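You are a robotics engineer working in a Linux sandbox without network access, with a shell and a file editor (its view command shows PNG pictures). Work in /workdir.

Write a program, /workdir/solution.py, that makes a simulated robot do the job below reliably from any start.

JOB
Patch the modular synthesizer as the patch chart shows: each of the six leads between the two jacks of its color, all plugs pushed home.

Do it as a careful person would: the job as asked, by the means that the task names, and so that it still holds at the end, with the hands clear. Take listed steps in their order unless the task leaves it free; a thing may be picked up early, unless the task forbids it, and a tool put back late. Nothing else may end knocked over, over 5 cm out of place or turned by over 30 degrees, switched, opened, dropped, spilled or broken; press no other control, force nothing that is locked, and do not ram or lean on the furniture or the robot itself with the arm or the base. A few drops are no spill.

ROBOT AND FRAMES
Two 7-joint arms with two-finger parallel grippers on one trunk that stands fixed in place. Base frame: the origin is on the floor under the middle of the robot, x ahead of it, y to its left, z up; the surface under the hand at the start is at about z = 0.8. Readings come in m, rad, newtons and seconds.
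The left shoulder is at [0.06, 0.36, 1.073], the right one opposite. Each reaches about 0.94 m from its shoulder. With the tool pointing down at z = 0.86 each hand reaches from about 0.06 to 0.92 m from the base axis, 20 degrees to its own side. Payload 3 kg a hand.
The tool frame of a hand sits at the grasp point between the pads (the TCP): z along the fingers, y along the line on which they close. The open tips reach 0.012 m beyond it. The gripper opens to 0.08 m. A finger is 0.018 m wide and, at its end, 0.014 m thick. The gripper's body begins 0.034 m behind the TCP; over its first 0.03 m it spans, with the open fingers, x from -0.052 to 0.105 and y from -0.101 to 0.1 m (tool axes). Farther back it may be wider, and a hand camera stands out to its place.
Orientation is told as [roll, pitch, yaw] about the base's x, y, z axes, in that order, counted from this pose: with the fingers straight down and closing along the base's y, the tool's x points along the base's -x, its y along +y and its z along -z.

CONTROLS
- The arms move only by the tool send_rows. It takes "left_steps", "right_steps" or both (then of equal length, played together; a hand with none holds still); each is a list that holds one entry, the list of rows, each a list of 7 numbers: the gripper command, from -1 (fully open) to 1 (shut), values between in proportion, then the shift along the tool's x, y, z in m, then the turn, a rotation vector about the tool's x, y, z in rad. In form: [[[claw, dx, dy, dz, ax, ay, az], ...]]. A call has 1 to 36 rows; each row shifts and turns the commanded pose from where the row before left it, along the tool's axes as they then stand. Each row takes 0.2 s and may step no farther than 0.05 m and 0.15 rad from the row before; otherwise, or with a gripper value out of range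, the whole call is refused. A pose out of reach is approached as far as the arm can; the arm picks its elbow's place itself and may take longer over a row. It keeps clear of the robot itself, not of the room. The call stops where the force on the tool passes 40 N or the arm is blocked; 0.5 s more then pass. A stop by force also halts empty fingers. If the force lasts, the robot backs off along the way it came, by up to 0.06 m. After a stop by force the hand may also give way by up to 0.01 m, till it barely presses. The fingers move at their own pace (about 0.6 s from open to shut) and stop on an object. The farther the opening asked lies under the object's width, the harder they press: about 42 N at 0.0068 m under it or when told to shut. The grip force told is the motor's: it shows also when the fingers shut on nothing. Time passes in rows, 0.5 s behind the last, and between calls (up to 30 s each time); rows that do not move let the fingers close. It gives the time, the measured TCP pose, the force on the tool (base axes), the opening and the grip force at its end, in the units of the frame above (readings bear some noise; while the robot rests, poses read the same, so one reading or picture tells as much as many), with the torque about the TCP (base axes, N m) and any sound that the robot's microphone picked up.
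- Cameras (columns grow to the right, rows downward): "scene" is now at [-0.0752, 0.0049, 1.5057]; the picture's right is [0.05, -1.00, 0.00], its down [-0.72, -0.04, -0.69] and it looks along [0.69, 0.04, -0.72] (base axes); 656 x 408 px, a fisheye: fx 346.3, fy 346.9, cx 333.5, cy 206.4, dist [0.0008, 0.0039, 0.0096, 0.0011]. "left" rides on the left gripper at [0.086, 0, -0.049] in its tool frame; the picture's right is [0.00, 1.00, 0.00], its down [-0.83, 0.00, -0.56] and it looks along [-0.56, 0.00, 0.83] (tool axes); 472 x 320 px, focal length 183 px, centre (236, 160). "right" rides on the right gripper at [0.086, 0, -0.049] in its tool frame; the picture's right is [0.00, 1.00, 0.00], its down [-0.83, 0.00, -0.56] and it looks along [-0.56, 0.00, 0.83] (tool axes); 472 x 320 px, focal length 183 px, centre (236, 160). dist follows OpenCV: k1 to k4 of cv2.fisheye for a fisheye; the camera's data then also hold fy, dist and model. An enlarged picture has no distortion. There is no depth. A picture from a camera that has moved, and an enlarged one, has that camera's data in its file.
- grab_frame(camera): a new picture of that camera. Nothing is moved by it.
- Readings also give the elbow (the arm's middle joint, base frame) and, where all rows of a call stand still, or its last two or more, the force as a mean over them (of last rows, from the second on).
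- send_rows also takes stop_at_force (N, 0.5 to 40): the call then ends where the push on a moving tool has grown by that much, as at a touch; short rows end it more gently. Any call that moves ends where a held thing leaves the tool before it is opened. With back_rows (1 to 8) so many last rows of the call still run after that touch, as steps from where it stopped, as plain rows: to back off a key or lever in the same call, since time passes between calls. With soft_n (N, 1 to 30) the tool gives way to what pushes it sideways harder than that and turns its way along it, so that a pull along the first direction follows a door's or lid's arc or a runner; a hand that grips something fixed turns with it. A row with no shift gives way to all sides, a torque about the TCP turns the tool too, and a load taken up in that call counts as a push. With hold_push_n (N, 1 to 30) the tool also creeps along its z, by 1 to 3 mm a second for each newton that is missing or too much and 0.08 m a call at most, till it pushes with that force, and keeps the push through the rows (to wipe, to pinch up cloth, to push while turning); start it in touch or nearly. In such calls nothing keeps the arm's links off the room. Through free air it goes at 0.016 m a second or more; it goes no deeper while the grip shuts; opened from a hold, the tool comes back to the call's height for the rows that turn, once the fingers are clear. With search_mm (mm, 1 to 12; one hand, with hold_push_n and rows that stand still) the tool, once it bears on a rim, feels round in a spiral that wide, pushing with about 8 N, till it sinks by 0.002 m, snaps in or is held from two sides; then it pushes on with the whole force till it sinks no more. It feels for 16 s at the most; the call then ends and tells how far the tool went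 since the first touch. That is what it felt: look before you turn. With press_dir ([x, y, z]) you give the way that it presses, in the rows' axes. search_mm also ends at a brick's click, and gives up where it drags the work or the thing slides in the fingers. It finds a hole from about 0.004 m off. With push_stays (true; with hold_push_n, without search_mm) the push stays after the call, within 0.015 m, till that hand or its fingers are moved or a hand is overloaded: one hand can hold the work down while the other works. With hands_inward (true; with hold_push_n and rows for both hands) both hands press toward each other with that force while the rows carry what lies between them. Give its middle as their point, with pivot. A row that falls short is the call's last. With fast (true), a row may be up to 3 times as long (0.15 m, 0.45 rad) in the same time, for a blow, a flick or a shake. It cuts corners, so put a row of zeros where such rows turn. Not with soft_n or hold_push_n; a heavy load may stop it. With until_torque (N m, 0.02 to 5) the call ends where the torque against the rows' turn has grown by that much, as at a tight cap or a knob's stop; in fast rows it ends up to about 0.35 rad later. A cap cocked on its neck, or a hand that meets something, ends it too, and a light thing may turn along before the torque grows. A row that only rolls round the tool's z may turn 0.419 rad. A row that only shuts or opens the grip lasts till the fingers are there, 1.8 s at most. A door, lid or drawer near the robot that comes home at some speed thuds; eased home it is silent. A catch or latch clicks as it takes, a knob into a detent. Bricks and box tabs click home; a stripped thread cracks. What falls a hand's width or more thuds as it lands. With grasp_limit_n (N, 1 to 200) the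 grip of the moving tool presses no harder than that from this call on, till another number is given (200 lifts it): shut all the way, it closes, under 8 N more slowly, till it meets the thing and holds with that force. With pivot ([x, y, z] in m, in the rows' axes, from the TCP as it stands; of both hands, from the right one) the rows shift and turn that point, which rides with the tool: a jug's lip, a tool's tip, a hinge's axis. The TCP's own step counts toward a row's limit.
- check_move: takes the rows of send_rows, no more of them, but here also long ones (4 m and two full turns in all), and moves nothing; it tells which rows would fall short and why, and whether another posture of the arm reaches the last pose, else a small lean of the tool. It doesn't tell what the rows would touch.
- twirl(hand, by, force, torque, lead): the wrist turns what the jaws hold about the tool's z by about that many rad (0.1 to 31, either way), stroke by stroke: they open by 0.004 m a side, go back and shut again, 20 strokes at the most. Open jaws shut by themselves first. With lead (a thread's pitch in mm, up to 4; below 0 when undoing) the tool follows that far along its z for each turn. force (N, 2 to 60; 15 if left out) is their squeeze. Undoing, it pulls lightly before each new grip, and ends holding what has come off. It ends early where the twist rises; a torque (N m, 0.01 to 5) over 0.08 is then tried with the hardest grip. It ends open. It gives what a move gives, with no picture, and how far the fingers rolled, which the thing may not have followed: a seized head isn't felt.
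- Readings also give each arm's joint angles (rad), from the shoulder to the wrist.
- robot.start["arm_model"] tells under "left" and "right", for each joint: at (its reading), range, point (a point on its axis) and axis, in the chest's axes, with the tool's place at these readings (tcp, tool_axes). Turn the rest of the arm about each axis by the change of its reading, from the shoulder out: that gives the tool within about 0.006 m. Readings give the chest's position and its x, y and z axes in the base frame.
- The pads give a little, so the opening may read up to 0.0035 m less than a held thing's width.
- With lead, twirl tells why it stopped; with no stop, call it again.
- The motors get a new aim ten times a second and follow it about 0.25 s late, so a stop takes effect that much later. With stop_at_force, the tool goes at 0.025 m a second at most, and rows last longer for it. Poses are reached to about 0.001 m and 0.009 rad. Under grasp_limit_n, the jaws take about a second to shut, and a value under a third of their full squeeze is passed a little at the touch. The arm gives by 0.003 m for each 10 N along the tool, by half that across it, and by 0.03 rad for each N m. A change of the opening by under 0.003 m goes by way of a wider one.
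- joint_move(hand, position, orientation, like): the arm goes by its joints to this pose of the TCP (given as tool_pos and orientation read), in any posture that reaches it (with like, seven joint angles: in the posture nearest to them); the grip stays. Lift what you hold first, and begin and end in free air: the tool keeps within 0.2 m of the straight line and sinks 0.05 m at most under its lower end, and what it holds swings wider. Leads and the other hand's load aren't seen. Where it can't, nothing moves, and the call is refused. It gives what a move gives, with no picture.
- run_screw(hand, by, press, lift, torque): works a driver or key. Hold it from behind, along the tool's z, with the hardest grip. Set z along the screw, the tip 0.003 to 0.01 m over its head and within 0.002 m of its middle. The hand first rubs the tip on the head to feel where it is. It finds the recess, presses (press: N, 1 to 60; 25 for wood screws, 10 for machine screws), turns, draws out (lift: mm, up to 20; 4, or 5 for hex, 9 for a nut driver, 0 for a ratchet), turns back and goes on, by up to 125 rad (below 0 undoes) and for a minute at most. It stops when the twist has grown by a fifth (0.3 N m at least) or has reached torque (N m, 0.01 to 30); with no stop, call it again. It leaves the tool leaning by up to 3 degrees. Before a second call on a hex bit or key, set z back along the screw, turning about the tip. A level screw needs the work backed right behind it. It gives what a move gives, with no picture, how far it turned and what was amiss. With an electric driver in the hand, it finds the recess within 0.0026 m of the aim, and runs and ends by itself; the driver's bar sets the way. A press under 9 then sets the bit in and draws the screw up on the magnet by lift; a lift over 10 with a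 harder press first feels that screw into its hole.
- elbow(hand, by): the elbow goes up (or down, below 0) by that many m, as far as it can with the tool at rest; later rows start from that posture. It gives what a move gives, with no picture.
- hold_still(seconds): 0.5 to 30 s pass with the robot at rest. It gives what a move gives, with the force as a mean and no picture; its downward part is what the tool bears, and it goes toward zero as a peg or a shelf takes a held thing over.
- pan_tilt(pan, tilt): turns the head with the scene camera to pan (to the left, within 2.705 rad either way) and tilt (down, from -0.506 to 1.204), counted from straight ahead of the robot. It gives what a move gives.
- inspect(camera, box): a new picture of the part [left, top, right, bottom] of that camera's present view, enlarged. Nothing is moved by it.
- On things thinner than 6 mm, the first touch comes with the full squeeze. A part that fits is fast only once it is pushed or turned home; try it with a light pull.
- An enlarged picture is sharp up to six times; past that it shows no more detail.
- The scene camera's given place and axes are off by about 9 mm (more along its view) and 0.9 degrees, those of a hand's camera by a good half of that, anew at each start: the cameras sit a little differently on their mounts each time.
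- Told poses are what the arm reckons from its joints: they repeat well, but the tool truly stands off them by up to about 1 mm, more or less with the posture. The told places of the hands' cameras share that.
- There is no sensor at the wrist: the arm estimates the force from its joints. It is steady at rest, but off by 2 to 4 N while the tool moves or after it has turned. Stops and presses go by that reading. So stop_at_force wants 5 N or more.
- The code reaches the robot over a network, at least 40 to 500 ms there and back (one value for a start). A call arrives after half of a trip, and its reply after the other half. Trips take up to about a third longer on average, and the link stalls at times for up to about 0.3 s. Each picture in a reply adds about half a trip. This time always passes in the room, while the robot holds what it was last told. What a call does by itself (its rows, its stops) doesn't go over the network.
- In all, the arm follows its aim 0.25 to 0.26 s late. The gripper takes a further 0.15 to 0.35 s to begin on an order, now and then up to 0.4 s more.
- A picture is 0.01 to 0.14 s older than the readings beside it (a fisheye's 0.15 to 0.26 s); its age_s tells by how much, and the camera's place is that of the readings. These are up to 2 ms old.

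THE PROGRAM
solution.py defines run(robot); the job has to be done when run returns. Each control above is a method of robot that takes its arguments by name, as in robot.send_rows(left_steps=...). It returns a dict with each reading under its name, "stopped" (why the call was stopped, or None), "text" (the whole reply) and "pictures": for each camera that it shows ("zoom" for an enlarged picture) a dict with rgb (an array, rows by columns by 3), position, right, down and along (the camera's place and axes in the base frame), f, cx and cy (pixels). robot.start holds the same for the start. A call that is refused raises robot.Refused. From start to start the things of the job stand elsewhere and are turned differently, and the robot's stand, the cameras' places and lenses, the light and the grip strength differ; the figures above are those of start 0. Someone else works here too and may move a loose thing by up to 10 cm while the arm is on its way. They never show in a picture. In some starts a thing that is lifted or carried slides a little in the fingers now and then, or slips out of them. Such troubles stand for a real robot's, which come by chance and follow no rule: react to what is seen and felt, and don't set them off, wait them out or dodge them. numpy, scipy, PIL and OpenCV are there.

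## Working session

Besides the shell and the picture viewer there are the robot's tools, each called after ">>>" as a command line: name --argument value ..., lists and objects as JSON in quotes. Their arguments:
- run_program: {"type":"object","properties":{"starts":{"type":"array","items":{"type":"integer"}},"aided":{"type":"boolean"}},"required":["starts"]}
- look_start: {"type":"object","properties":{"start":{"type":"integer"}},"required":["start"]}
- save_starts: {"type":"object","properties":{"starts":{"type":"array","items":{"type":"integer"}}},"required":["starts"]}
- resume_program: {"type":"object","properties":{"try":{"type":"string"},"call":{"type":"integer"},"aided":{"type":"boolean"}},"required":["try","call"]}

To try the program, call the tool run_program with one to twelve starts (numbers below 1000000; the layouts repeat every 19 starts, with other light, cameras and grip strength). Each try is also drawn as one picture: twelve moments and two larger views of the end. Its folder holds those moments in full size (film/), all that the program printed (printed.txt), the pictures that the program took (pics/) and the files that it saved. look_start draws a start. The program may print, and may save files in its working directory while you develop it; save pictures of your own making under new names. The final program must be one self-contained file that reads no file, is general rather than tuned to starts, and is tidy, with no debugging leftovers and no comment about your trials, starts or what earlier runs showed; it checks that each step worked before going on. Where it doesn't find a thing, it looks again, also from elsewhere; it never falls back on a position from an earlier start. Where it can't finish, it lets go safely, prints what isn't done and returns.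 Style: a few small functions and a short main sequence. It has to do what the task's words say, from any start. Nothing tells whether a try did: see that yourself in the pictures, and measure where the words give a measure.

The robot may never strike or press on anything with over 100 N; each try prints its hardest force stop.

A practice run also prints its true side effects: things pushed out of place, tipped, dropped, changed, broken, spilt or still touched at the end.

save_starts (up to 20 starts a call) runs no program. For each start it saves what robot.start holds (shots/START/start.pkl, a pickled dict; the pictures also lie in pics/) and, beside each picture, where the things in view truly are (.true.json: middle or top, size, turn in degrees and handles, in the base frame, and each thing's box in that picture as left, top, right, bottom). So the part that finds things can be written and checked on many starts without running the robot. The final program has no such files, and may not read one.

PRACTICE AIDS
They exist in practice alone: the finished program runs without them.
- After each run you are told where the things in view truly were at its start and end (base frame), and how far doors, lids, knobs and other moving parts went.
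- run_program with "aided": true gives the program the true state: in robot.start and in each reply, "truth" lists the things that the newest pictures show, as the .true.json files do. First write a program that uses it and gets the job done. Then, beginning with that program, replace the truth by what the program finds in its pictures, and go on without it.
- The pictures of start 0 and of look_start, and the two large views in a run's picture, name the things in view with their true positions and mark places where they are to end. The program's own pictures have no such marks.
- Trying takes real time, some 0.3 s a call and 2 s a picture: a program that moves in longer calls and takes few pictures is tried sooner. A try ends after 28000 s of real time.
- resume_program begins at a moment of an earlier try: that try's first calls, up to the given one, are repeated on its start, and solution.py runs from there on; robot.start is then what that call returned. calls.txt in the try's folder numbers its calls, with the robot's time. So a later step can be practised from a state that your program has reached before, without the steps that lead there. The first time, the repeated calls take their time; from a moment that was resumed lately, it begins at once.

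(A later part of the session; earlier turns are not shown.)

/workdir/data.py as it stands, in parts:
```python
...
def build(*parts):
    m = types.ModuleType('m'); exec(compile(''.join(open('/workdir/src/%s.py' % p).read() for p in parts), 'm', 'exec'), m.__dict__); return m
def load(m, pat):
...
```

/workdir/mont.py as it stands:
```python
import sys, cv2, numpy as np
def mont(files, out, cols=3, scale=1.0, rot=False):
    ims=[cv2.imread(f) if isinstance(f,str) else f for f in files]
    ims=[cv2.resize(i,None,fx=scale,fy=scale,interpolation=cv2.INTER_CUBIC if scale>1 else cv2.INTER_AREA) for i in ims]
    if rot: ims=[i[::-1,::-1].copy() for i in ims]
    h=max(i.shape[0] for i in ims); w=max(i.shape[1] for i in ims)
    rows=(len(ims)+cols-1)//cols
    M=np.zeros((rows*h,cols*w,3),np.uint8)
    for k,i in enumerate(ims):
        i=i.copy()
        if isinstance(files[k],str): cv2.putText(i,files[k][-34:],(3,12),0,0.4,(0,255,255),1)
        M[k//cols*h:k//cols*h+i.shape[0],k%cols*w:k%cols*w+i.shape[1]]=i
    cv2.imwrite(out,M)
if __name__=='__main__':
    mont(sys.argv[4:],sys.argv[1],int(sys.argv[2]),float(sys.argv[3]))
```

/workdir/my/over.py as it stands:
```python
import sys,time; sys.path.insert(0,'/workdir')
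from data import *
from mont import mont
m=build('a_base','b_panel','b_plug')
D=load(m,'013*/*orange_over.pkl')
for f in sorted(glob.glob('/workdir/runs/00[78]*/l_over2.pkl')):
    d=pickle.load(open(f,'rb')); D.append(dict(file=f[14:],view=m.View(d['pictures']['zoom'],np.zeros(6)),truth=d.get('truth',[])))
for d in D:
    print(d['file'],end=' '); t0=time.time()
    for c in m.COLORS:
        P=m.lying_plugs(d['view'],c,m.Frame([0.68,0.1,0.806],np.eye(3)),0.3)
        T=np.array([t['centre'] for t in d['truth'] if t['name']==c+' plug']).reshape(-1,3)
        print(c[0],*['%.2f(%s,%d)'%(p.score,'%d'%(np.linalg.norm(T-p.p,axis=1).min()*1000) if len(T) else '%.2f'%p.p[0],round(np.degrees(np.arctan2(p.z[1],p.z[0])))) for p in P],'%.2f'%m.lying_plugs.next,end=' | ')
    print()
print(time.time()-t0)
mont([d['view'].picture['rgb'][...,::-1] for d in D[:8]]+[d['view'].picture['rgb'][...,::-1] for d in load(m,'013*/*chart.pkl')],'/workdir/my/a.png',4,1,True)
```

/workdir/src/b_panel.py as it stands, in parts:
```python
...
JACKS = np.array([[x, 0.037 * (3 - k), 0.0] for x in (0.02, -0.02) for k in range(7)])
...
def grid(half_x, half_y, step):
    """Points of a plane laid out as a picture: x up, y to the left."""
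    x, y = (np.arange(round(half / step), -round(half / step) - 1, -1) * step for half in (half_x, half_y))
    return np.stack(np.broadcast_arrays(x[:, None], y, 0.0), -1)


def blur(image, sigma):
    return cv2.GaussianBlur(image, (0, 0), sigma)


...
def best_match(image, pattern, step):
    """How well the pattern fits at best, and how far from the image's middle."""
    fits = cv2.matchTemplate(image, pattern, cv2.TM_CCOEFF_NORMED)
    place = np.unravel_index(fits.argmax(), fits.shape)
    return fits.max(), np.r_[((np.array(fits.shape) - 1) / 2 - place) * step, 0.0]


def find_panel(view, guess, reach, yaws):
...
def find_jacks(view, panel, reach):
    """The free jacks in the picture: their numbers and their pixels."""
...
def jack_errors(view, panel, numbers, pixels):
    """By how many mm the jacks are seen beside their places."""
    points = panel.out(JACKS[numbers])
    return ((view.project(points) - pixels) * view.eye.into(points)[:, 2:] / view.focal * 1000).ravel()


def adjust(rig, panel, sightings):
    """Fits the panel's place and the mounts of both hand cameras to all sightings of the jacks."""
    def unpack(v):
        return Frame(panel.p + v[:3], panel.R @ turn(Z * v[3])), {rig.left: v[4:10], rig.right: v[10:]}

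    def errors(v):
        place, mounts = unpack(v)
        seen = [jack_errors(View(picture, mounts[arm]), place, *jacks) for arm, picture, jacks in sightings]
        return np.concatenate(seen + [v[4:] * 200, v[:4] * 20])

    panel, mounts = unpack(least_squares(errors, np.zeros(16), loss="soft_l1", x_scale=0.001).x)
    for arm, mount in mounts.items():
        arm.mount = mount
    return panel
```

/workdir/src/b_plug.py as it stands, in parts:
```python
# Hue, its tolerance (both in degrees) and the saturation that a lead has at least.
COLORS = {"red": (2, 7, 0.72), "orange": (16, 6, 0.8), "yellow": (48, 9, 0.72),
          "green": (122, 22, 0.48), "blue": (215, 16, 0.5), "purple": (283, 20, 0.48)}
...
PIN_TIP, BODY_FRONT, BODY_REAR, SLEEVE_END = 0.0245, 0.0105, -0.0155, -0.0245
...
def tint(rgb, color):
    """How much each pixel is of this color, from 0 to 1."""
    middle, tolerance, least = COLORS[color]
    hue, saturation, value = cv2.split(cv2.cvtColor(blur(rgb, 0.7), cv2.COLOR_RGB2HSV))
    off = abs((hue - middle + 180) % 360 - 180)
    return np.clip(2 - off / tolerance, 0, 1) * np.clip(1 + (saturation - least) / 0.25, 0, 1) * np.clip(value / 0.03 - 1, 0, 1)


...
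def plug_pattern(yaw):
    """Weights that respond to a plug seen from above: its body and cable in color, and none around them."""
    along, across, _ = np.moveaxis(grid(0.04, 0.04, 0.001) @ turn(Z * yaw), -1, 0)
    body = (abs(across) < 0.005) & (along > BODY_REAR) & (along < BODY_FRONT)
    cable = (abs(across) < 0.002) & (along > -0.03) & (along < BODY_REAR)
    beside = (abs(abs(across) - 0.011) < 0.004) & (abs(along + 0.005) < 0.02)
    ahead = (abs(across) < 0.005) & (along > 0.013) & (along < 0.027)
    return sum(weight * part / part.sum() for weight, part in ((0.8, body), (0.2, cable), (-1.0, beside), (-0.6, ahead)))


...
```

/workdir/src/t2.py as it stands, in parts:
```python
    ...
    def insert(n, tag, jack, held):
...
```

```bash
cd /workdir && cat > src/a_base.py <<'E'
"""Patches the modular synthesizer as its patch chart shows.

The left hand lifts a lead by one plug. The right hand takes the hanging plug and pushes it home,
then takes the other plug from the left hand and pushes that home too.
"""
import itertools

import cv2
import numpy as np
from scipy.optimize import least_squares
from scipy.spatial.transform import Rotation

X, Y, Z = np.eye(3)


class Setback(Exception):
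    """A step did not work out."""


# ---------------------------------------------------------------- geometry

def unit(v):
    v = np.asarray(v, float)
    return v / np.linalg.norm(v, axis=-1, keepdims=True)


def turn(rotvec):
    return Rotation.from_rotvec(rotvec).as_matrix()


def turn_between(a, b):
    return Rotation.from_matrix(a.T @ b).as_rotvec()


def axes(z, x):
    """Right-handed axes with the given z and an x as near to the given one as can be."""
    z = unit(z)
    y = unit(np.cross(z, x))
    return np.stack([np.cross(y, z), y, z], 1)


class Frame:
    """A place p with axes R."""

    def __init__(self, p, R=np.eye(3)):
        self.p, self.R = np.array(p, float), np.array(R, float)
        self.x, self.y, self.z = self.R.T

    def out(self, local):
        return np.asarray(local) @ self.R.T + self.p

    def into(self, points):
        return (np.asarray(points) - self.p) @ self.R

    def shifted(self, by):
        return Frame(self.p + by, self.R)

    def inverse(self):
        return Frame(-self.p @ self.R, self.R.T)

    def apart(self, other):
        """The distance and the angle to another frame."""
        return np.linalg.norm([other.p - self.p, turn_between(self.R, other.R)], axis=1)

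    def __matmul__(self, inner):
        return Frame(self.out(inner.p), self.R @ inner.R)


# ---------------------------------------------------------------- the robot

DOWN = axes(-Z, -X)
CAMERA = Frame([0.086, 0.0, -0.0486], axes([-0.562, 0.0, 0.827], Y))
SHOULDERS = {"left": np.array([0.06, 0.36, 1.073]), "right": np.array([0.06, -0.36, 1.073])}
PARKED = {"left": Frame([0.42, 0.3, 1.1], DOWN), "right": Frame([0.42, -0.6, 1.1], DOWN)}
BLACK_LEVEL = np.array([6, 8, 23], np.float32)


class View:
    """A hand camera's picture; mount corrects the camera's told place and axes, gains its color cast."""

    def __init__(self, picture, mount, gains=1.0):
        self.picture, self.gains = picture, np.float32(gains)
        self.focal, self.centre = picture["f"], np.array([picture["cx"], picture["cy"]]) - 0.5
        told = Frame(picture["position"], axes(picture["along"], picture["right"]))
        self.eye = told @ Frame(mount[:3], turn(mount[3:]))

    @property
    def rgb(self):
        return np.maximum(self.picture["rgb"] - BLACK_LEVEL, 0) / (255 - BLACK_LEVEL) * self.gains

    def project(self, points):
        seen = self.eye.into(points)
        return self.centre + self.focal * seen[..., :2] / np.maximum(seen[..., 2:], 1e-3)

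    def sample(self, image, points):
        pixels = self.project(points).astype(np.float32)
        return cv2.remap(image, pixels[..., 0], pixels[..., 1], cv2.INTER_LINEAR)


class Arm:
    """One arm: aim is its commanded pose, gap its commanded opening, grasp the held plug in the tool's frame."""

    def __init__(self, rig, name):
        self.rig, self.name = rig, name
        self.bias, self.mount, self.gains = np.zeros(3), np.zeros(6), np.ones(3)
        self.bias = rig.state["pictures"][name]["position"] - (self.pose @ CAMERA).p
        self.aim, self.gap, self.grasp = self.pose, 0.08, None

    def read(self, what):
        return np.array(self.rig.state[f"{self.name}_{what}"])

    @property
    def pose(self):
        R = Rotation.from_euler("xyz", self.read("orientation")).as_matrix() @ DOWN
        return Frame(self.read("tool_pos") + self.bias, R)

    @property
    def holding(self):
        return self.gap == 0 and self.read("finger_gap") > 0.001

    def within_reach(self, goal, reach=0.885):
        way = goal.p - SHOULDERS[self.name]
        return goal.shifted(-unit(way) * max(0.0, np.linalg.norm(way) - reach))

    def rows_to(self, goal, count):
        shift, spin = self.aim.into(goal.p) / count, turn_between(self.aim.R, goal.R) / count
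        self.aim = goal
        return [np.r_[1 - self.gap / 0.04, shift @ turn(spin * i), spin].tolist() for i in range(count)]

    def move(self, *path, **options):
        self.rig.move({self: path}, **options)

    def grip(self, gap):
        self.gap = gap
        self.rig.call("send_rows", **{f"{self.name}_steps": [self.rows_to(self.aim, 1)]})

    def look(self, point, size):
        """An enlarged picture that spans at least size (m) around the point."""
        seen, middle = (self.pose @ CAMERA).into(point), np.array([236.0, 160.0])
        half = middle * np.clip(183 * size / 320 / seen[2], 0.17, 1.0)
        centre = np.clip(middle + 183 * seen[:2] / seen[2], half, 2 * middle - half)
        box = np.r_[centre - half, centre + half].round().astype(int).tolist()
        if not self.rig.resting:
            self.rig.call("hold_still", seconds=0.5)
        return View(self.rig.call("inspect", camera=self.name, box=box)["pictures"]["zoom"], self.mount, self.gains)


class Rig:
    """The robot, its latest readings, all that it has heard, and where it last saw the panel."""

    def __init__(self, robot):
        self.robot, self.state = robot, dict(robot.start)
        self.left, self.right = Arm(self, "left"), Arm(self, "right")
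        self.resting, self.heard, self.panel = True, "", None

    def call(self, control, **arguments):
        try:
            reply = getattr(self.robot, control)(**arguments)
        except self.robot.Refused as refusal:
            raise Setback(str(refusal)) from refusal
        self.state.update(reply)
        self.resting = control != "send_rows"
        self.heard += "".join(line for line in reply["text"].splitlines() if line.startswith("heard"))
        return reply

    def move(self, paths, step=0.03, touching=False, **options):
        """Takes the arms through their poses together. Unless they are to be touching something, they have to arrive."""
        rows = {arm: [] for arm in paths}
        for goals in zip(*paths.values()):
            count = max(max(arm.aim.apart(goal) / [step, 0.12]) for arm, goal in zip(paths, goals))
            for arm, goal in zip(paths, goals):
                rows[arm] += arm.rows_to(goal, int(count) + 1)
        stopped = None
        for first in range(0, max(map(len, rows.values())), 36):
            steps = {f"{arm.name}_steps": [rows[arm][first:first + 36]] for arm in paths}
            stopped = stopped or self.call("send_rows", **steps, **options)["stopped"]
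        if stopped or any(max(arm.aim.apart(arm.pose) / [0.015, 0.08]) > 1 for arm in paths):
            for arm in paths:
                arm.aim = arm.pose
            if not touching:
                raise Setback(f"a move was cut short ({stopped})")


def viewpoint(eye, target, side):
    """The tool's pose that has its camera at the eye, facing the target, and on that side of the hand."""
    return Frame(eye, axes(target - eye, np.cross(target - eye, side))) @ CAMERA.inverse()


E
python3 - <<'E'
s=open('/workdir/src/b_panel.py').read()
s='# ---------------------------------------------------------------- seeing the panel\n\n'+s
s=s.replace("""    fits = cv2.matchTemplate(image, pattern, cv2.TM_CCOEFF_NORMED)
""","""    grain = np.random.default_rng(0).random(image.shape, np.float32) * 0.02  # so that blank parts match nothing
    fits = cv2.matchTemplate(image + grain, pattern, cv2.TM_CCOEFF_NORMED)
""")
a=s.index('def adjust')
s=s[:a]+'''def nudged(panel, by):
    return panel @ Frame(by[:3], turn(Z * by[3]))


def refit_panel(views, panel, reach):
    """The panel's frame as the jacks in these views give it, or None if too few are near their places."""
    sightings = [(view, find_jacks(view, panel, reach)) for view in views]
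    print('   jacks', [len(j[0]) for _, j in sightings], end=' ')#DBG
    if sum(len(numbers) for _, (numbers, _) in sightings) < 2:
        return None

    def errors(by):
        return np.concatenate([jack_errors(view, nudged(panel, by), *jacks) for view, jacks in sightings] + [by * [50, 50, 2000, 20]])

    print(least_squares(errors, np.zeros(4), loss="soft_l1", x_scale=0.001).x * 1000)#DBG
    return nudged(panel, least_squares(errors, np.zeros(4), loss="soft_l1", x_scale=0.001).x * [1, 1, 0, 1])


def calibrate(rig, sightings):
    """Fits the panel's place and the mounts of both hand cameras to all sightings of the jacks."""
    def errors(v):
        mounts = {rig.left: v[4:10], rig.right: v[10:]}
        seen = [jack_errors(View(picture, mounts[arm]), nudged(rig.panel, v), *jacks) for arm, picture, jacks in sightings]
        return np.concatenate(seen + [v[:4] * 20, v[4:] * 200])

    v = least_squares(errors, np.zeros(16), loss="soft_l1", x_scale=0.001).x
    rig.panel, rig.left.mount, rig.right.mount = nudged(rig.panel, v), v[4:10], v[10:]


def color_gains(view, panel):
    """The gains that give the bare panel its usual, slightly warm gray."""
    gray = np.median(view.sample(view.rgb, panel.out(grid(0.01, 0.1, 0.002) - X * 0.015)), axis=(0, 1)) + 0.001
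    return np.array([1.05, 1.01, 0.94]) * gray.mean() / gray


'''
open('/workdir/src/b_panel.py','w').write(s)
s=open('/workdir/src/b_plug.py').read()
s='# ---------------------------------------------------------------- seeing plugs and the chart\n\n'+s
s=s.replace('''"red": (2, 7, 0.72), "orange": (16, 6, 0.8), "yellow": (48, 9, 0.72),''','''"red": (3, 6, 0.72), "orange": (18, 5, 0.8), "yellow": (49, 7, 0.66),''')
s=s.replace("    off = abs((hue - middle + 180) % 360 - 180)\n","    off = abs((hue + 14 * (0.5 - value) - middle + 180) % 360 - 180)  # shadows look redder\n")
s=s.replace("(abs(across) < 0.005) & (along > 0.013) & (along < 0.027)","(abs(across) < 0.004) & (along > 0.014) & (along < 0.028)").replace("(-0.6, ahead)","(-1.0, ahead)").replace("(along > -0.03) & (along < BODY_REAR)","(along > -0.034) & (along < -0.02)").replace("((0.8, body), (0.2, cable)","((0.7, body), (0.3, cable)")
s+='''def dot_pair(image):
    """The upper and the lower of two dots that a line joins, as pixels of an upright tint image of 1 mm each."""
    dots = blur(image, 4) - blur(image, 9)
    peaks = np.argwhere((dots == cv2.dilate(dots, np.ones((21, 21)))) & (dots > 0.15))
    pairs = [(upper, lower) for upper, lower in itertools.permutations(peaks, 2) if 35 < lower[0] - upper[0] < 100]

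    def merit(pair):
        line = image[tuple(np.linspace(*pair, 30).round().astype(int).T)]
        return line.mean() * min(dots[tuple(dot)] for dot in pair)

    return max(pairs, key=merit, default=None)


def read_chart(view, panel):
    """For each color the numbers of its back and its front jack, or None if the dots don't fit the two rows."""
    image = view.sample(view.rgb, (panel @ Frame([0.15, 0, 0.1], axes(-X, Z))).out(grid(0.11, 0.26, 0.001)))
    pairs = [dot_pair(tint(image, color)) for color in COLORS]
    if any(pair is None for pair in pairs):
        return None
    dots = np.array(pairs, np.float32)
    ranks = dots[..., 1].argsort(0).argsort(0)

    def misfit(numbers):
        places = np.float32(JACKS[numbers.ravel(), :2])
        mapping, _ = cv2.findHomography(places, dots.reshape(-1, 2))
        return abs(cv2.perspectiveTransform(places[None], mapping) - dots.reshape(-1, 2)).max()

    numbers = min((ranks + (ranks >= unused) + [0, 7] for unused in itertools.product(range(7), repeat=2)), key=misfit)
    print('chart misfit', misfit(numbers), numbers.tolist())#DBG
    return dict(zip(COLORS, numbers.tolist())) if misfit(numbers) < 6 else None


'''
open('/workdir/src/b_plug.py','w').write(s)
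E
cat > my/chart.py <<'E'
import sys,time; sys.path.insert(0,'/workdir')
from data import *
m=build('a_base','b_panel','b_plug')
for d in load(m,'01*/*chart.pkl'): m.read_chart(d['view'],d['panel'])
for r in sorted(glob.glob('/workdir/runs/00[78]*')):
    try: d=pickle.load(open(r+'/r_chart.pkl','rb'))
    except: continue
    o=pickle.load(open(r+'/r_over.pkl','rb')); v=m.View(list(o['pictures'].values())[0],np.zeros(6))
    p=m.find_panel(v,m.Frame([0.65,-0.25,0.84]),0.25,np.radians(np.arange(-8,9,2)))
    g=m.color_gains(v,p); print(r,g)
    m.read_chart(m.View(d['pictures']['zoom'],np.zeros(6),g),p)
for d in load(m,'014*/*before.pkl')+load(m,'014*/*purple_seated.pkl'): print(d['file'],end=''); m.refit_panel(d['views'],d['panel'],0.012)
E
python3 my/chart.py;  python3 my/over.py | cut -c1-260; python3 my/fit1.py table hang0 before offer handed | cut -c1-180; grep -h "stopped\|out of reach" runs/014*/printed.txt | cut -c1-150 | sed 's/#[0-9]*//; s/row [0-9]*//g' | sort | uniq -c
```

```text
chart misfit 1.2236328 [[0, 9], [5, 13], [1, 7], [2, 10], [4, 12], [6, 11]]
chart misfit 1.2325516 [[0, 9], [5, 13], [1, 7], [2, 10], [4, 12], [6, 11]]
chart misfit 0.88874817 [[0, 9], [5, 13], [1, 7], [2, 10], [4, 12], [6, 11]]
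chart misfit 1.2368927 [[0, 9], [5, 13], [1, 7], [2, 10], [4, 12], [6, 11]]
chart misfit 1.2857742 [[0, 9], [5, 13], [1, 7], [2, 10], [4, 12], [6, 11]]
chart misfit 0.8674774 [[0, 9], [5, 13], [1, 7], [2, 10], [4, 12], [6, 11]]
panel score 0.7086574
/workdir/runs/008_start0 [0.99 0.98 1.03]
chart misfit 0.9904938 [[0, 9], [5, 13], [1, 7], [2, 10], [4, 12], [6, 11]]
panel score 0.68309134
/workdir/runs/008_start13 [0.99 0.98 1.03]
chart misfit 0.61678314 [[0, 9], [5, 13], [1, 7], [2, 10], [4, 12], [6, 11]]
panel score 0.7339887
/workdir/runs/008_start2 [1.01 1.01 0.98]
chart misfit 1.344841 [[0, 9], [5, 13], [1, 7], [2, 10], [4, 12], [6, 11]]
panel score 0.7150052
/workdir/runs/008_start35 [0.96 0.99 1.06]
chart misfit 0.8800278 [[0, 9], [5, 13], [1, 7], [2, 10], [4, 12], [6, 11]]
panel score 0.6737061
/workdir/runs/008_start6 [1.02 0.99 0.99]
chart misfit 0.77349854 [[0, 9], [5, 13], [1, 7], [2, 10], [4, 12], [6, 11]]
014_start0/0079_purple_before   jacks [0, 0] 014_start0/0176_orange_before   jacks [0, 0] 014_start0/0273_green_before   jacks [0, 0] 014_start0/0369_yellow_before   jacks [0, 0] 014_start0/0467_red_before   jacks [0, 0] 014_start2/0079_purple_before   jacks [0, 0] 014_start6/0079_purple_before   jacks [0, 0] 014_start6/0176_orange_before   jacks [0, 0] 014_start6/0272_green_before   jacks [0, 0] 014_start0/0097_purple_seated   jacks [2, 5] [ 1.15 -0.1  -0.23  0.06]
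014_start2/0096_purple_seated   jacks [3, 5] [-0.35 -0.72 -0.08 -1.33]
014_start6/0097_purple_seated   jacks [3, 5] [-1.12 -0.79  0.32 -1.04]
013_start0/0050_orange_over r 0.81(5,-90) 0.80(1,90) 0.66 | o 0.92(0,90) 0.83(4,-90) 0.71 | y 0.89(2,80) 0.85(3,-90) 0.68 | g 0.79(1,90) 0.78(4,-90) 0.62 | b 0.75(0.81,90) 0.67(0.82,-90) 0.63 | p 0.84(0,90) 0.75(5,-90) 0.63 | 
013_start2/0050_orange_over r 0.87(2,90) 0.79(2,-90) 0.65 | o 0.94(1,90) 0.85(2,-90) 0.67 | y 0.93(2,90) 0.90(2,-90) 0.78 | g 0.83(1,-90) 0.81(3,90) 0.65 | b 0.80(0.75,90) 0.78(0.98,90) 0.69 | p 0.88(3,90) 0.82(1,-90) 0.68 | 
013_start6/0050_orange_over r 0.74(1,90) 0.74(1,-90) 0.63 | o 0.93(1,90) 0.65(21,100) 0.65 | y 0.86(1,-90) 0.86(0,90) 0.84 | g 0.79(11,90) 0.77(2,90) 0.63 | b 0.73(0.85,90) 0.63(0.85,-90) 0.41 | p 0.72(1,90) 0.67(1,-90) 0.62 | 
007_start0/l_over2.pkl r 0.87(4,90) 0.80(6,-90) 0.63 | o 0.93(3,90) 0.89(6,-90) 0.67 | y 0.94(4,90) 0.91(6,-90) 0.88 | g 0.87(4,90) 0.86(6,-90) 0.65 | b 0.89(0.81,90) 0.75(0.83,-100) 0.75 | p 0.91(4,90) 0.85(6,-90) 0.68 | 
007_start13/l_over2.pkl r 0.61(3,90) 0.61(4,-90) 0.56 | o 0.96(7,-90) 0.95(2,90) 0.71 | y 0.81(4,90) 0.76(5,-90) 0.74 | g 0.90(8,-90) 0.87(5,90) 0.66 | b 0.73(0.73,90) 0.60(0.73,-90) 0.59 | p 0.70(2,90) 0.63(6,-90) 0.55 | 
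007_start15/l_over2.pkl r 0.90(3,-90) 0.90(1,90) 0.66 | o 0.95(2,90) 0.94(3,-90) 0.71 | y 0.97(1,90) 0.95(2,-90) 0.71 | g 0.88(1,90) 0.87(4,-90) 0.62 | b 0.88(0.76,90) 0.76(0.76,-90) 0.67 | p 0.83(2,90) 0.75(3,-90) 0.62 | 
007_start17/l_over2.pkl r 0.78(9,-90) 0.72(16,100) 0.71 | o 0.94(1,90) 0.71(3,80) 0.70 | y 0.89(4,-90) 0.81(2,90) 0.77 | g 0.93(7,-90) 0.83(2,90) 0.73 | b 0.85(0.83,-90) 0.77(0.84,80) 0.74 | p 0.84(8,-90) 0.84(2,90) 0.70 | 
007_start2/l_over2.pkl r 0.86(2,90) 0.78(6,-90) 0.63 | o 0.94(5,90) 0.88(6,-90) 0.64 | y 0.97(2,90) 0.92(7,-90) 0.87 | g 0.86(5,-90) 0.63(30,80) 0.55 | b 0.86(0.77,-90) 0.80(0.74,-90) 0.77 | p 0.94(1,90) 0.88(5,-90) 0.69 | 
007_start6/l_over2.pkl r 0.89(9,-90) 0.86(5,90) 0.75 | o 0.91(6,90) 0.79(21,100) 0.64 | y 0.93(7,90) 0.91(10,-90) 0.72 | g 0.86(5,90) 0.71(12,100) 0.63 | b 0.82(0.85,90) 0.62(0.84,-100) 0.52 | p 0.89(7,90) 0.85(9,-90) 0.65 | 
008_start0/l_over2.pkl r 0.87(5,90) 0.85(7,-90) 0.66 | o 0.94(4,90) 0.90(6,-90) 0.70 | y 0.94(4,90) 0.92(6,-90) 0.67 | g 0.87(3,90) 0.85(7,-90) 0.66 | b 0.91(0.81,90) 0.81(0.82,-90) 0.70 | p 0.95(4,90) 0.84(6,-90) 0.71 | 
008_start13/l_over2.pkl r 0.68(1,90) 0.67(4,-90) 0.56 | o 0.98(0,90) 0.97(6,-90) 0.70 | y 0.89(5,-90) 0.84(2,90) 0.75 | g 0.86(6,-90) 0.85(2,90) 0.64 | b 0.72(0.73,90) 0.70(0.81,-10) 0.64 | p 0.63(1,90) 0.57(6,-90) 0.54 | 
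008_start2/l_over2.pkl r 0.90(2,90) 0.78(7,-90) 0.64 | o 0.94(2,90) 0.86(7,-90) 0.66 | y 0.96(3,90) 0.87(8,-90) 0.62 | g 0.86(3,90) 0.83(7,-90) 0.66 | b 0.87(0.74,-90) 0.79(0.82,-10) 0.71 | p 0.92(3,90) 0.85(7,-90) 0.71 | 
008_start35/l_over2.pkl r 0.92(9,90) 0.91(4,-90) 0.67 | o 0.94(3,-90) 0.90(19,90) 0.67 | y 0.98(9,90) 0.95(6,-90) 0.71 | g 0.88(4,-90) 0.64(22,100) 0.64 | b 0.83(0.82,-90) 0.78(0.94,90) 0.67 | p 0.86(5,-90) 0.83(10,90) 0.65 | 
008_start6/l_over2.pkl r 0.80(6,-90) 0.62(22,80) 0.40 | o 0.71(19,100) 0.62(48,90) 0.57 | y 0.93(6,-90) 0.79(26,90) 0.71 | g 0.77(9,100) 0.45(33,90) 0.44 | b 0.78(0.85,-90) 0.62(0.85,100) 0.53 | p 0.82(6,-90) 0.61(22,80) 0.45 | 
4.384430885314941
   013_start0/0320_red_table [ 0.01  0.2  -3.23] [0.84] 90.0 90
   014_start0/0443_red_table [-0.1   0.33 -3.35] [0.91] 90.0 90
table 25 mean [-0.07  0.18 -1.  ] std [0.28 0.46 1.45] tilt -0.0 0.0 score [0.75 0.82 0.84] t 0.15
   013_start0/0411_yellow_hang0 [ 1.03  3.81 -4.8 ] [0.62 0.93] 4.2 3
   013_start2/0410_yellow_hang0 [ 0.93  5.22 -5.17] [0.6  0.91] 3.9 4
   014_start0/0062_purple_hang0 [ 0.51 -2.55  1.7 ] [0.56 0.93] 3.3 3
hang0 21 mean [ 0.4   0.6  -1.26] std [0.49 1.61 1.65] tilt 0.3 0.7 score [0.56 0.65 0.76 0.75 0.84 0.91] t 0.32
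before 9 mean [ 0.46 -0.09 -0.29] std [0.45 0.84 0.85] tilt -0.5 0.5 score [0.49 0.51 0.58 0.62 0.67 0.68] t 0.29
   013_start0/0113_orange_offer [-0.59 -2.75 -1.09] [0.9  0.47] 32.3 31
   013_start2/0113_orange_offer [1.46 0.96 4.11] [0.51 0.44] 42.0 44
   013_start2/0196_purple_offer [0.3  1.97 0.28] [0.9  0.57] 26.7 31
   013_start2/0279_green_offer [1.15 2.46 0.9 ] [0.86 0.43] 28.6 31
   013_start2/0362_red_offer [1.11 2.14 1.54] [0.83 0.34] 28.7 31
   013_start6/0470_yellow_offer [-0.13 -0.72  0.78] [0.98 0.53] 33.0 30
   014_start0/0199_orange_offer [-0.53 -2.42 -1.42] [0.92 0.43] 31.4 32
offer 22 mean [-0.12  0.21  0.52] std [0.74 1.3  1.1 ] tilt -0.6 1.6 score [0.51 0.87 0.91 0.33 0.42 0.47] t 0.19
handed 21 mean [ 0.24  0.02 -0.22] std [0.42 0.76 0.96] tilt -0.3 0.6 score [0.5  0.64 0.74 0.37 0.51 0.55] t 0.38
      1     send_rows ["right hand out of reach, approached as far as the arm can:  (: the arm would meet the robot's body; short by 0.012 m and 
      1     send_rows ["right hand out of reach, approached as far as the arm can:  (: the arm would meet the robot's body; short by 0.014 m and 
      2     send_rows ["stopped in  (right hand): the force on the tool changed by as much as was asked; the commanded pose now lies on the row's li
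      9     send_rows ["stopped in  (right hand): the force on the tool changed by as much as was asked; the commanded pose now lies on the row's lin
      2     send_rows ["stopped in  (right hand): the force on the tool changed by as much as was asked; the commanded pose now lies on the row's line
      1     send_rows ['left hand out of reach, approached as far as the arm can:  (: the arm is stretched; short by 0.008 m and 0.0 rad)']
      1     send_rows ['left hand out of reach, approached as far as the arm can:  (: the arm is stretched; short by 0.019 m and 0.0 rad)']
      1     send_rows ['stopped in  (left hand): the force on the tool passed its limit at 40 N (the readings are from after the stop); the commanded 
      1     send_rows ['stopped in  (right hand): the force on the tool passed its limit at 40 N (the readings are from after the stop); the command
      1     send_rows ['stopped in  (right hand): the force on the tool passed its limit at 40 N (the readings are from after the stop); the commande
      1     send_rows ['stopped in  (right hand): the force on the tool passed its limit at 42 N (the readings are from after the stop); the commande
      1     send_rows ['stopped in  (right hand): the force on the tool passed its limit at 44 N (the readings are from after the stop); the commande
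      1     send_rows ['the right tool went since the first touch: [-0.0005, -0.0012, -0.011]', 'stopped in  (right hand): it sank and bears again, or
      1     send_rows ['the right tool went since the first touch: [-0.0024, -0.0005, -0.0096]', 'stopped in  (right hand): it sank and bears again, 
      1     send_rows ['the right tool went since the first touch: [0.0004, -0.0006, -0.0081]', 'stopped in  (right hand): it sank and bears again, or
      1     send_rows ['the right tool went since the first touch: [0.003, 0.0004, -0.0136]', 'heard: snap', 'stopped in  (right hand): it sank and b
```

```bash
cd /workdir && ls -la . src my && cat src/a_base.py
```

```text
.:
total 88
drwxr-xr-x  8 agent agent  4096 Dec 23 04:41 .
drwxr-xr-x 22 root  root   4096 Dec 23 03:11 ..
-rw-r--r--  1 agent agent  1566 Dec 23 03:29 ba.py
-rw-r--r--  1 agent agent  1506 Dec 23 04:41 data.py
-rw-r--r--  1 agent agent   771 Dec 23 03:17 geo.py
-rw-r--r--  1 agent agent  2687 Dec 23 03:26 lib0.py
-rw-r--r--  1 agent agent   799 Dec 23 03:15 mont.py
drwxr-xr-x  2 agent agent  4096 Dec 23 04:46 my
drwxr-xr-x  2 agent agent  4096 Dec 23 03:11 pics
-rw-r--r--  1 agent agent   447 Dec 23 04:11 pv.py
drwxr-xr-x 28 agent agent  4096 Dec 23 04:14 runs
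drwxr-xr-x 21 agent agent  4096 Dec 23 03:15 shots
-rw-r--r--  1 agent agent 20075 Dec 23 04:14 solution.py
drwxr-xr-x  2 agent agent  4096 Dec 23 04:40 src
drwxr-xr-x  3 agent agent  4096 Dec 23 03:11 start0
-rw-r--r--  1 agent agent  2226 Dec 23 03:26 syn.py
-rw-r--r--  1 agent agent   439 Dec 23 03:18 v.py
-rw-r--r--  1 agent agent  3726 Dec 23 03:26 vis.py

my:
total 10092
drwxr-xr-x 2 agent agent    4096 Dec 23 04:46 .
drwxr-xr-x 8 agent agent    4096 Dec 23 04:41 ..
-rw-r--r-- 1 agent agent 1207349 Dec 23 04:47 a.png
-rw-r--r-- 1 agent agent 2557914 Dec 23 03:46 a1.png
-rw-r--r-- 1 agent agent 2918394 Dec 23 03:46 a2.png
-rw-r--r-- 1 agent agent 3605961 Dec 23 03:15 b.png
-rw-r--r-- 1 agent agent    1164 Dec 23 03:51 ba.pk
-rw-r--r-- 1 agent agent     724 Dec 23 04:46 chart.py
-rw-r--r-- 1 agent agent    1276 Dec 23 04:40 col.py
-rw-r--r-- 1 agent agent     637 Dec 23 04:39 col2.py
-rw-r--r-- 1 agent agent    1401 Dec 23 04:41 fit1.py
-rw-r--r-- 1 agent agent    1013 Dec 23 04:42 over.py
-rw-r--r-- 1 agent agent     983 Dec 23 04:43 wb.py

src:
total 56
drwxr-xr-x 2 agent agent 4096 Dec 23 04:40 .
drwxr-xr-x 8 agent agent 4096 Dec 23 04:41 ..
-rw-r--r-- 1 agent agent 7181 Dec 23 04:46 a_base.py
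-rw-r--r-- 1 agent agent 5027 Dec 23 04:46 b_panel.py
-rw-r--r-- 1 agent agent 7084 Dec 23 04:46 b_plug.py
-rw-r--r-- 1 agent agent 2220 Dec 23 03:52 c_survey.py
-rw-r--r-- 1 agent agent 1699 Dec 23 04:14 dbg.py
-rw-r--r-- 1 agent agent 6138 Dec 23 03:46 t1.py
-rw-r--r-- 1 agent agent 6516 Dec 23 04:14 t2.py
"""Patches the modular synthesizer as its patch chart shows.

The left hand lifts a lead by one plug. The right hand takes the hanging plug and pushes it home,
then takes the other plug from the left hand and pushes that home too.
"""
import itertools

import cv2
import numpy as np
from scipy.optimize import least_squares
from scipy.spatial.transform import Rotation

X, Y, Z = np.eye(3)


class Setback(Exception):
    """A step did not work out."""


# ---------------------------------------------------------------- geometry

def unit(v):
    v = np.asarray(v, float)
    return v / np.linalg.norm(v, axis=-1, keepdims=True)


def turn(rotvec):
    return Rotation.from_rotvec(rotvec).as_matrix()


def turn_between(a, b):
    return Rotation.from_matrix(a.T @ b).as_rotvec()


def axes(z, x):
    """Right-handed axes with the given z and an x as near to the given one as can be."""
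    z = unit(z)
    y = unit(np.cross(z, x))
    return np.stack([np.cross(y, z), y, z], 1)


class Frame:
    """A place p with axes R."""

    def __init__(self, p, R=np.eye(3)):
        self.p, self.R = np.array(p, float), np.array(R, float)
        self.x, self.y, self.z = self.R.T

    def out(self, local):
        return np.asarray(local) @ self.R.T + self.p

    def into(self, points):
        return (np.asarray(points) - self.p) @ self.R

    def shifted(self, by):
        return Frame(self.p + by, self.R)

    def inverse(self):
        return Frame(-self.p @ self.R, self.R.T)

    def apart(self, other):
        """The distance and the angle to another frame."""
        return np.linalg.norm([other.p - self.p, turn_between(self.R, other.R)], axis=1)

    def __matmul__(self, inner):
        return Frame(self.out(inner.p), self.R @ inner.R)


# ---------------------------------------------------------------- the robot

DOWN = axes(-Z, -X)
CAMERA = Frame([0.086, 0.0, -0.0486], axes([-0.562, 0.0, 0.827], Y))
SHOULDERS = {"left": np.array([0.06, 0.36, 1.073]), "right": np.array([0.06, -0.36, 1.073])}
PARKED = {"left": Frame([0.42, 0.3, 1.1], DOWN), "right": Frame([0.42, -0.6, 1.1], DOWN)}
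BLACK_LEVEL = np.array([6, 8, 23], np.float32)


class View:
    """A hand camera's picture; mount corrects the camera's told place and axes, gains its color cast."""

    def __init__(self, picture, mount, gains=1.0):
        self.picture, self.gains = picture, np.float32(gains)
        self.focal, self.centre = picture["f"], np.array([picture["cx"], picture["cy"]]) - 0.5
        told = Frame(picture["position"], axes(picture["along"], picture["right"]))
        self.eye = told @ Frame(mount[:3], turn(mount[3:]))

    @property
    def rgb(self):
        return np.maximum(self.picture["rgb"] - BLACK_LEVEL, 0) / (255 - BLACK_LEVEL) * self.gains

    def project(self, points):
        seen = self.eye.into(points)
        return self.centre + self.focal * seen[..., :2] / np.maximum(seen[..., 2:], 1e-3)

    def sample(self, image, points):
        pixels = self.project(points).astype(np.float32)
        return cv2.remap(image, pixels[..., 0], pixels[..., 1], cv2.INTER_LINEAR)


class Arm:
    """One arm: aim is its commanded pose, gap its commanded opening, grasp the held plug in the tool's frame."""

    def __init__(self, rig, name):
        self.rig, self.name = rig, name
        self.bias, self.mount, self.gains = np.zeros(3), np.zeros(6), np.ones(3)
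        self.bias = rig.state["pictures"][name]["position"] - (self.pose @ CAMERA).p
        self.aim, self.gap, self.grasp = self.pose, 0.08, None

    def read(self, what):
        return np.array(self.rig.state[f"{self.name}_{what}"])

    @property
    def pose(self):
        R = Rotation.from_euler("xyz", self.read("orientation")).as_matrix() @ DOWN
        return Frame(self.read("tool_pos") + self.bias, R)

    @property
    def holding(self):
        return self.gap == 0 and self.read("finger_gap") > 0.001

    def within_reach(self, goal, reach=0.885):
        way = goal.p - SHOULDERS[self.name]
        return goal.shifted(-unit(way) * max(0.0, np.linalg.norm(way) - reach))

    def rows_to(self, goal, count):
        shift, spin = self.aim.into(goal.p) / count, turn_between(self.aim.R, goal.R) / count
        self.aim = goal
        return [np.r_[1 - self.gap / 0.04, shift @ turn(spin * i), spin].tolist() for i in range(count)]

    def move(self, *path, **options):
        self.rig.move({self: path}, **options)

    def grip(self, gap):
        self.gap = gap
        self.rig.call("send_rows", **{f"{self.name}_steps": [self.rows_to(self.aim, 1)]})

    def look(self, point, size):
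        """An enlarged picture that spans at least size (m) around the point."""
        seen, middle = (self.pose @ CAMERA).into(point), np.array([236.0, 160.0])
        half = middle * np.clip(183 * size / 320 / seen[2], 0.17, 1.0)
        centre = np.clip(middle + 183 * seen[:2] / seen[2], half, 2 * middle - half)
        box = np.r_[centre - half, centre + half].round().astype(int).tolist()
        if not self.rig.resting:
            self.rig.call("hold_still", seconds=0.5)
        return View(self.rig.call("inspect", camera=self.name, box=box)["pictures"]["zoom"], self.mount, self.gains)


class Rig:
    """The robot, its latest readings, all that it has heard, and where it last saw the panel."""

    def __init__(self, robot):
        self.robot, self.state = robot, dict(robot.start)
        self.left, self.right = Arm(self, "left"), Arm(self, "right")
        self.resting, self.heard, self.panel = True, "", None

    def call(self, control, **arguments):
        try:
            reply = getattr(self.robot, control)(**arguments)
        except self.robot.Refused as refusal:
            raise Setback(str(refusal)) from refusal
        self.state.update(reply)
        self.resting = control != "send_rows"
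        self.heard += "".join(line for line in reply["text"].splitlines() if line.startswith("heard"))
        return reply

    def move(self, paths, step=0.03, touching=False, **options):
        """Takes the arms through their poses together. Unless they are to be touching something, they have to arrive."""
        rows = {arm: [] for arm in paths}
        for goals in zip(*paths.values()):
            count = max(max(arm.aim.apart(goal) / [step, 0.12]) for arm, goal in zip(paths, goals))
            for arm, goal in zip(paths, goals):
                rows[arm] += arm.rows_to(goal, int(count) + 1)
        stopped = None
        for first in range(0, max(map(len, rows.values())), 36):
            steps = {f"{arm.name}_steps": [rows[arm][first:first + 36]] for arm in paths}
            stopped = stopped or self.call("send_rows", **steps, **options)["stopped"]
        if stopped or any(max(arm.aim.apart(arm.pose) / [0.015, 0.08]) > 1 for arm in paths):
            for arm in paths:
                arm.aim = arm.pose
            if not touching:
                raise Setback(f"a move was cut short ({stopped})")


def viewpoint(eye, target, side):
    """The tool's pose that has its camera at the eye, facing the target, and on that side of the hand."""
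    return Frame(eye, axes(target - eye, np.cross(target - eye, side))) @ CAMERA.inverse()
```

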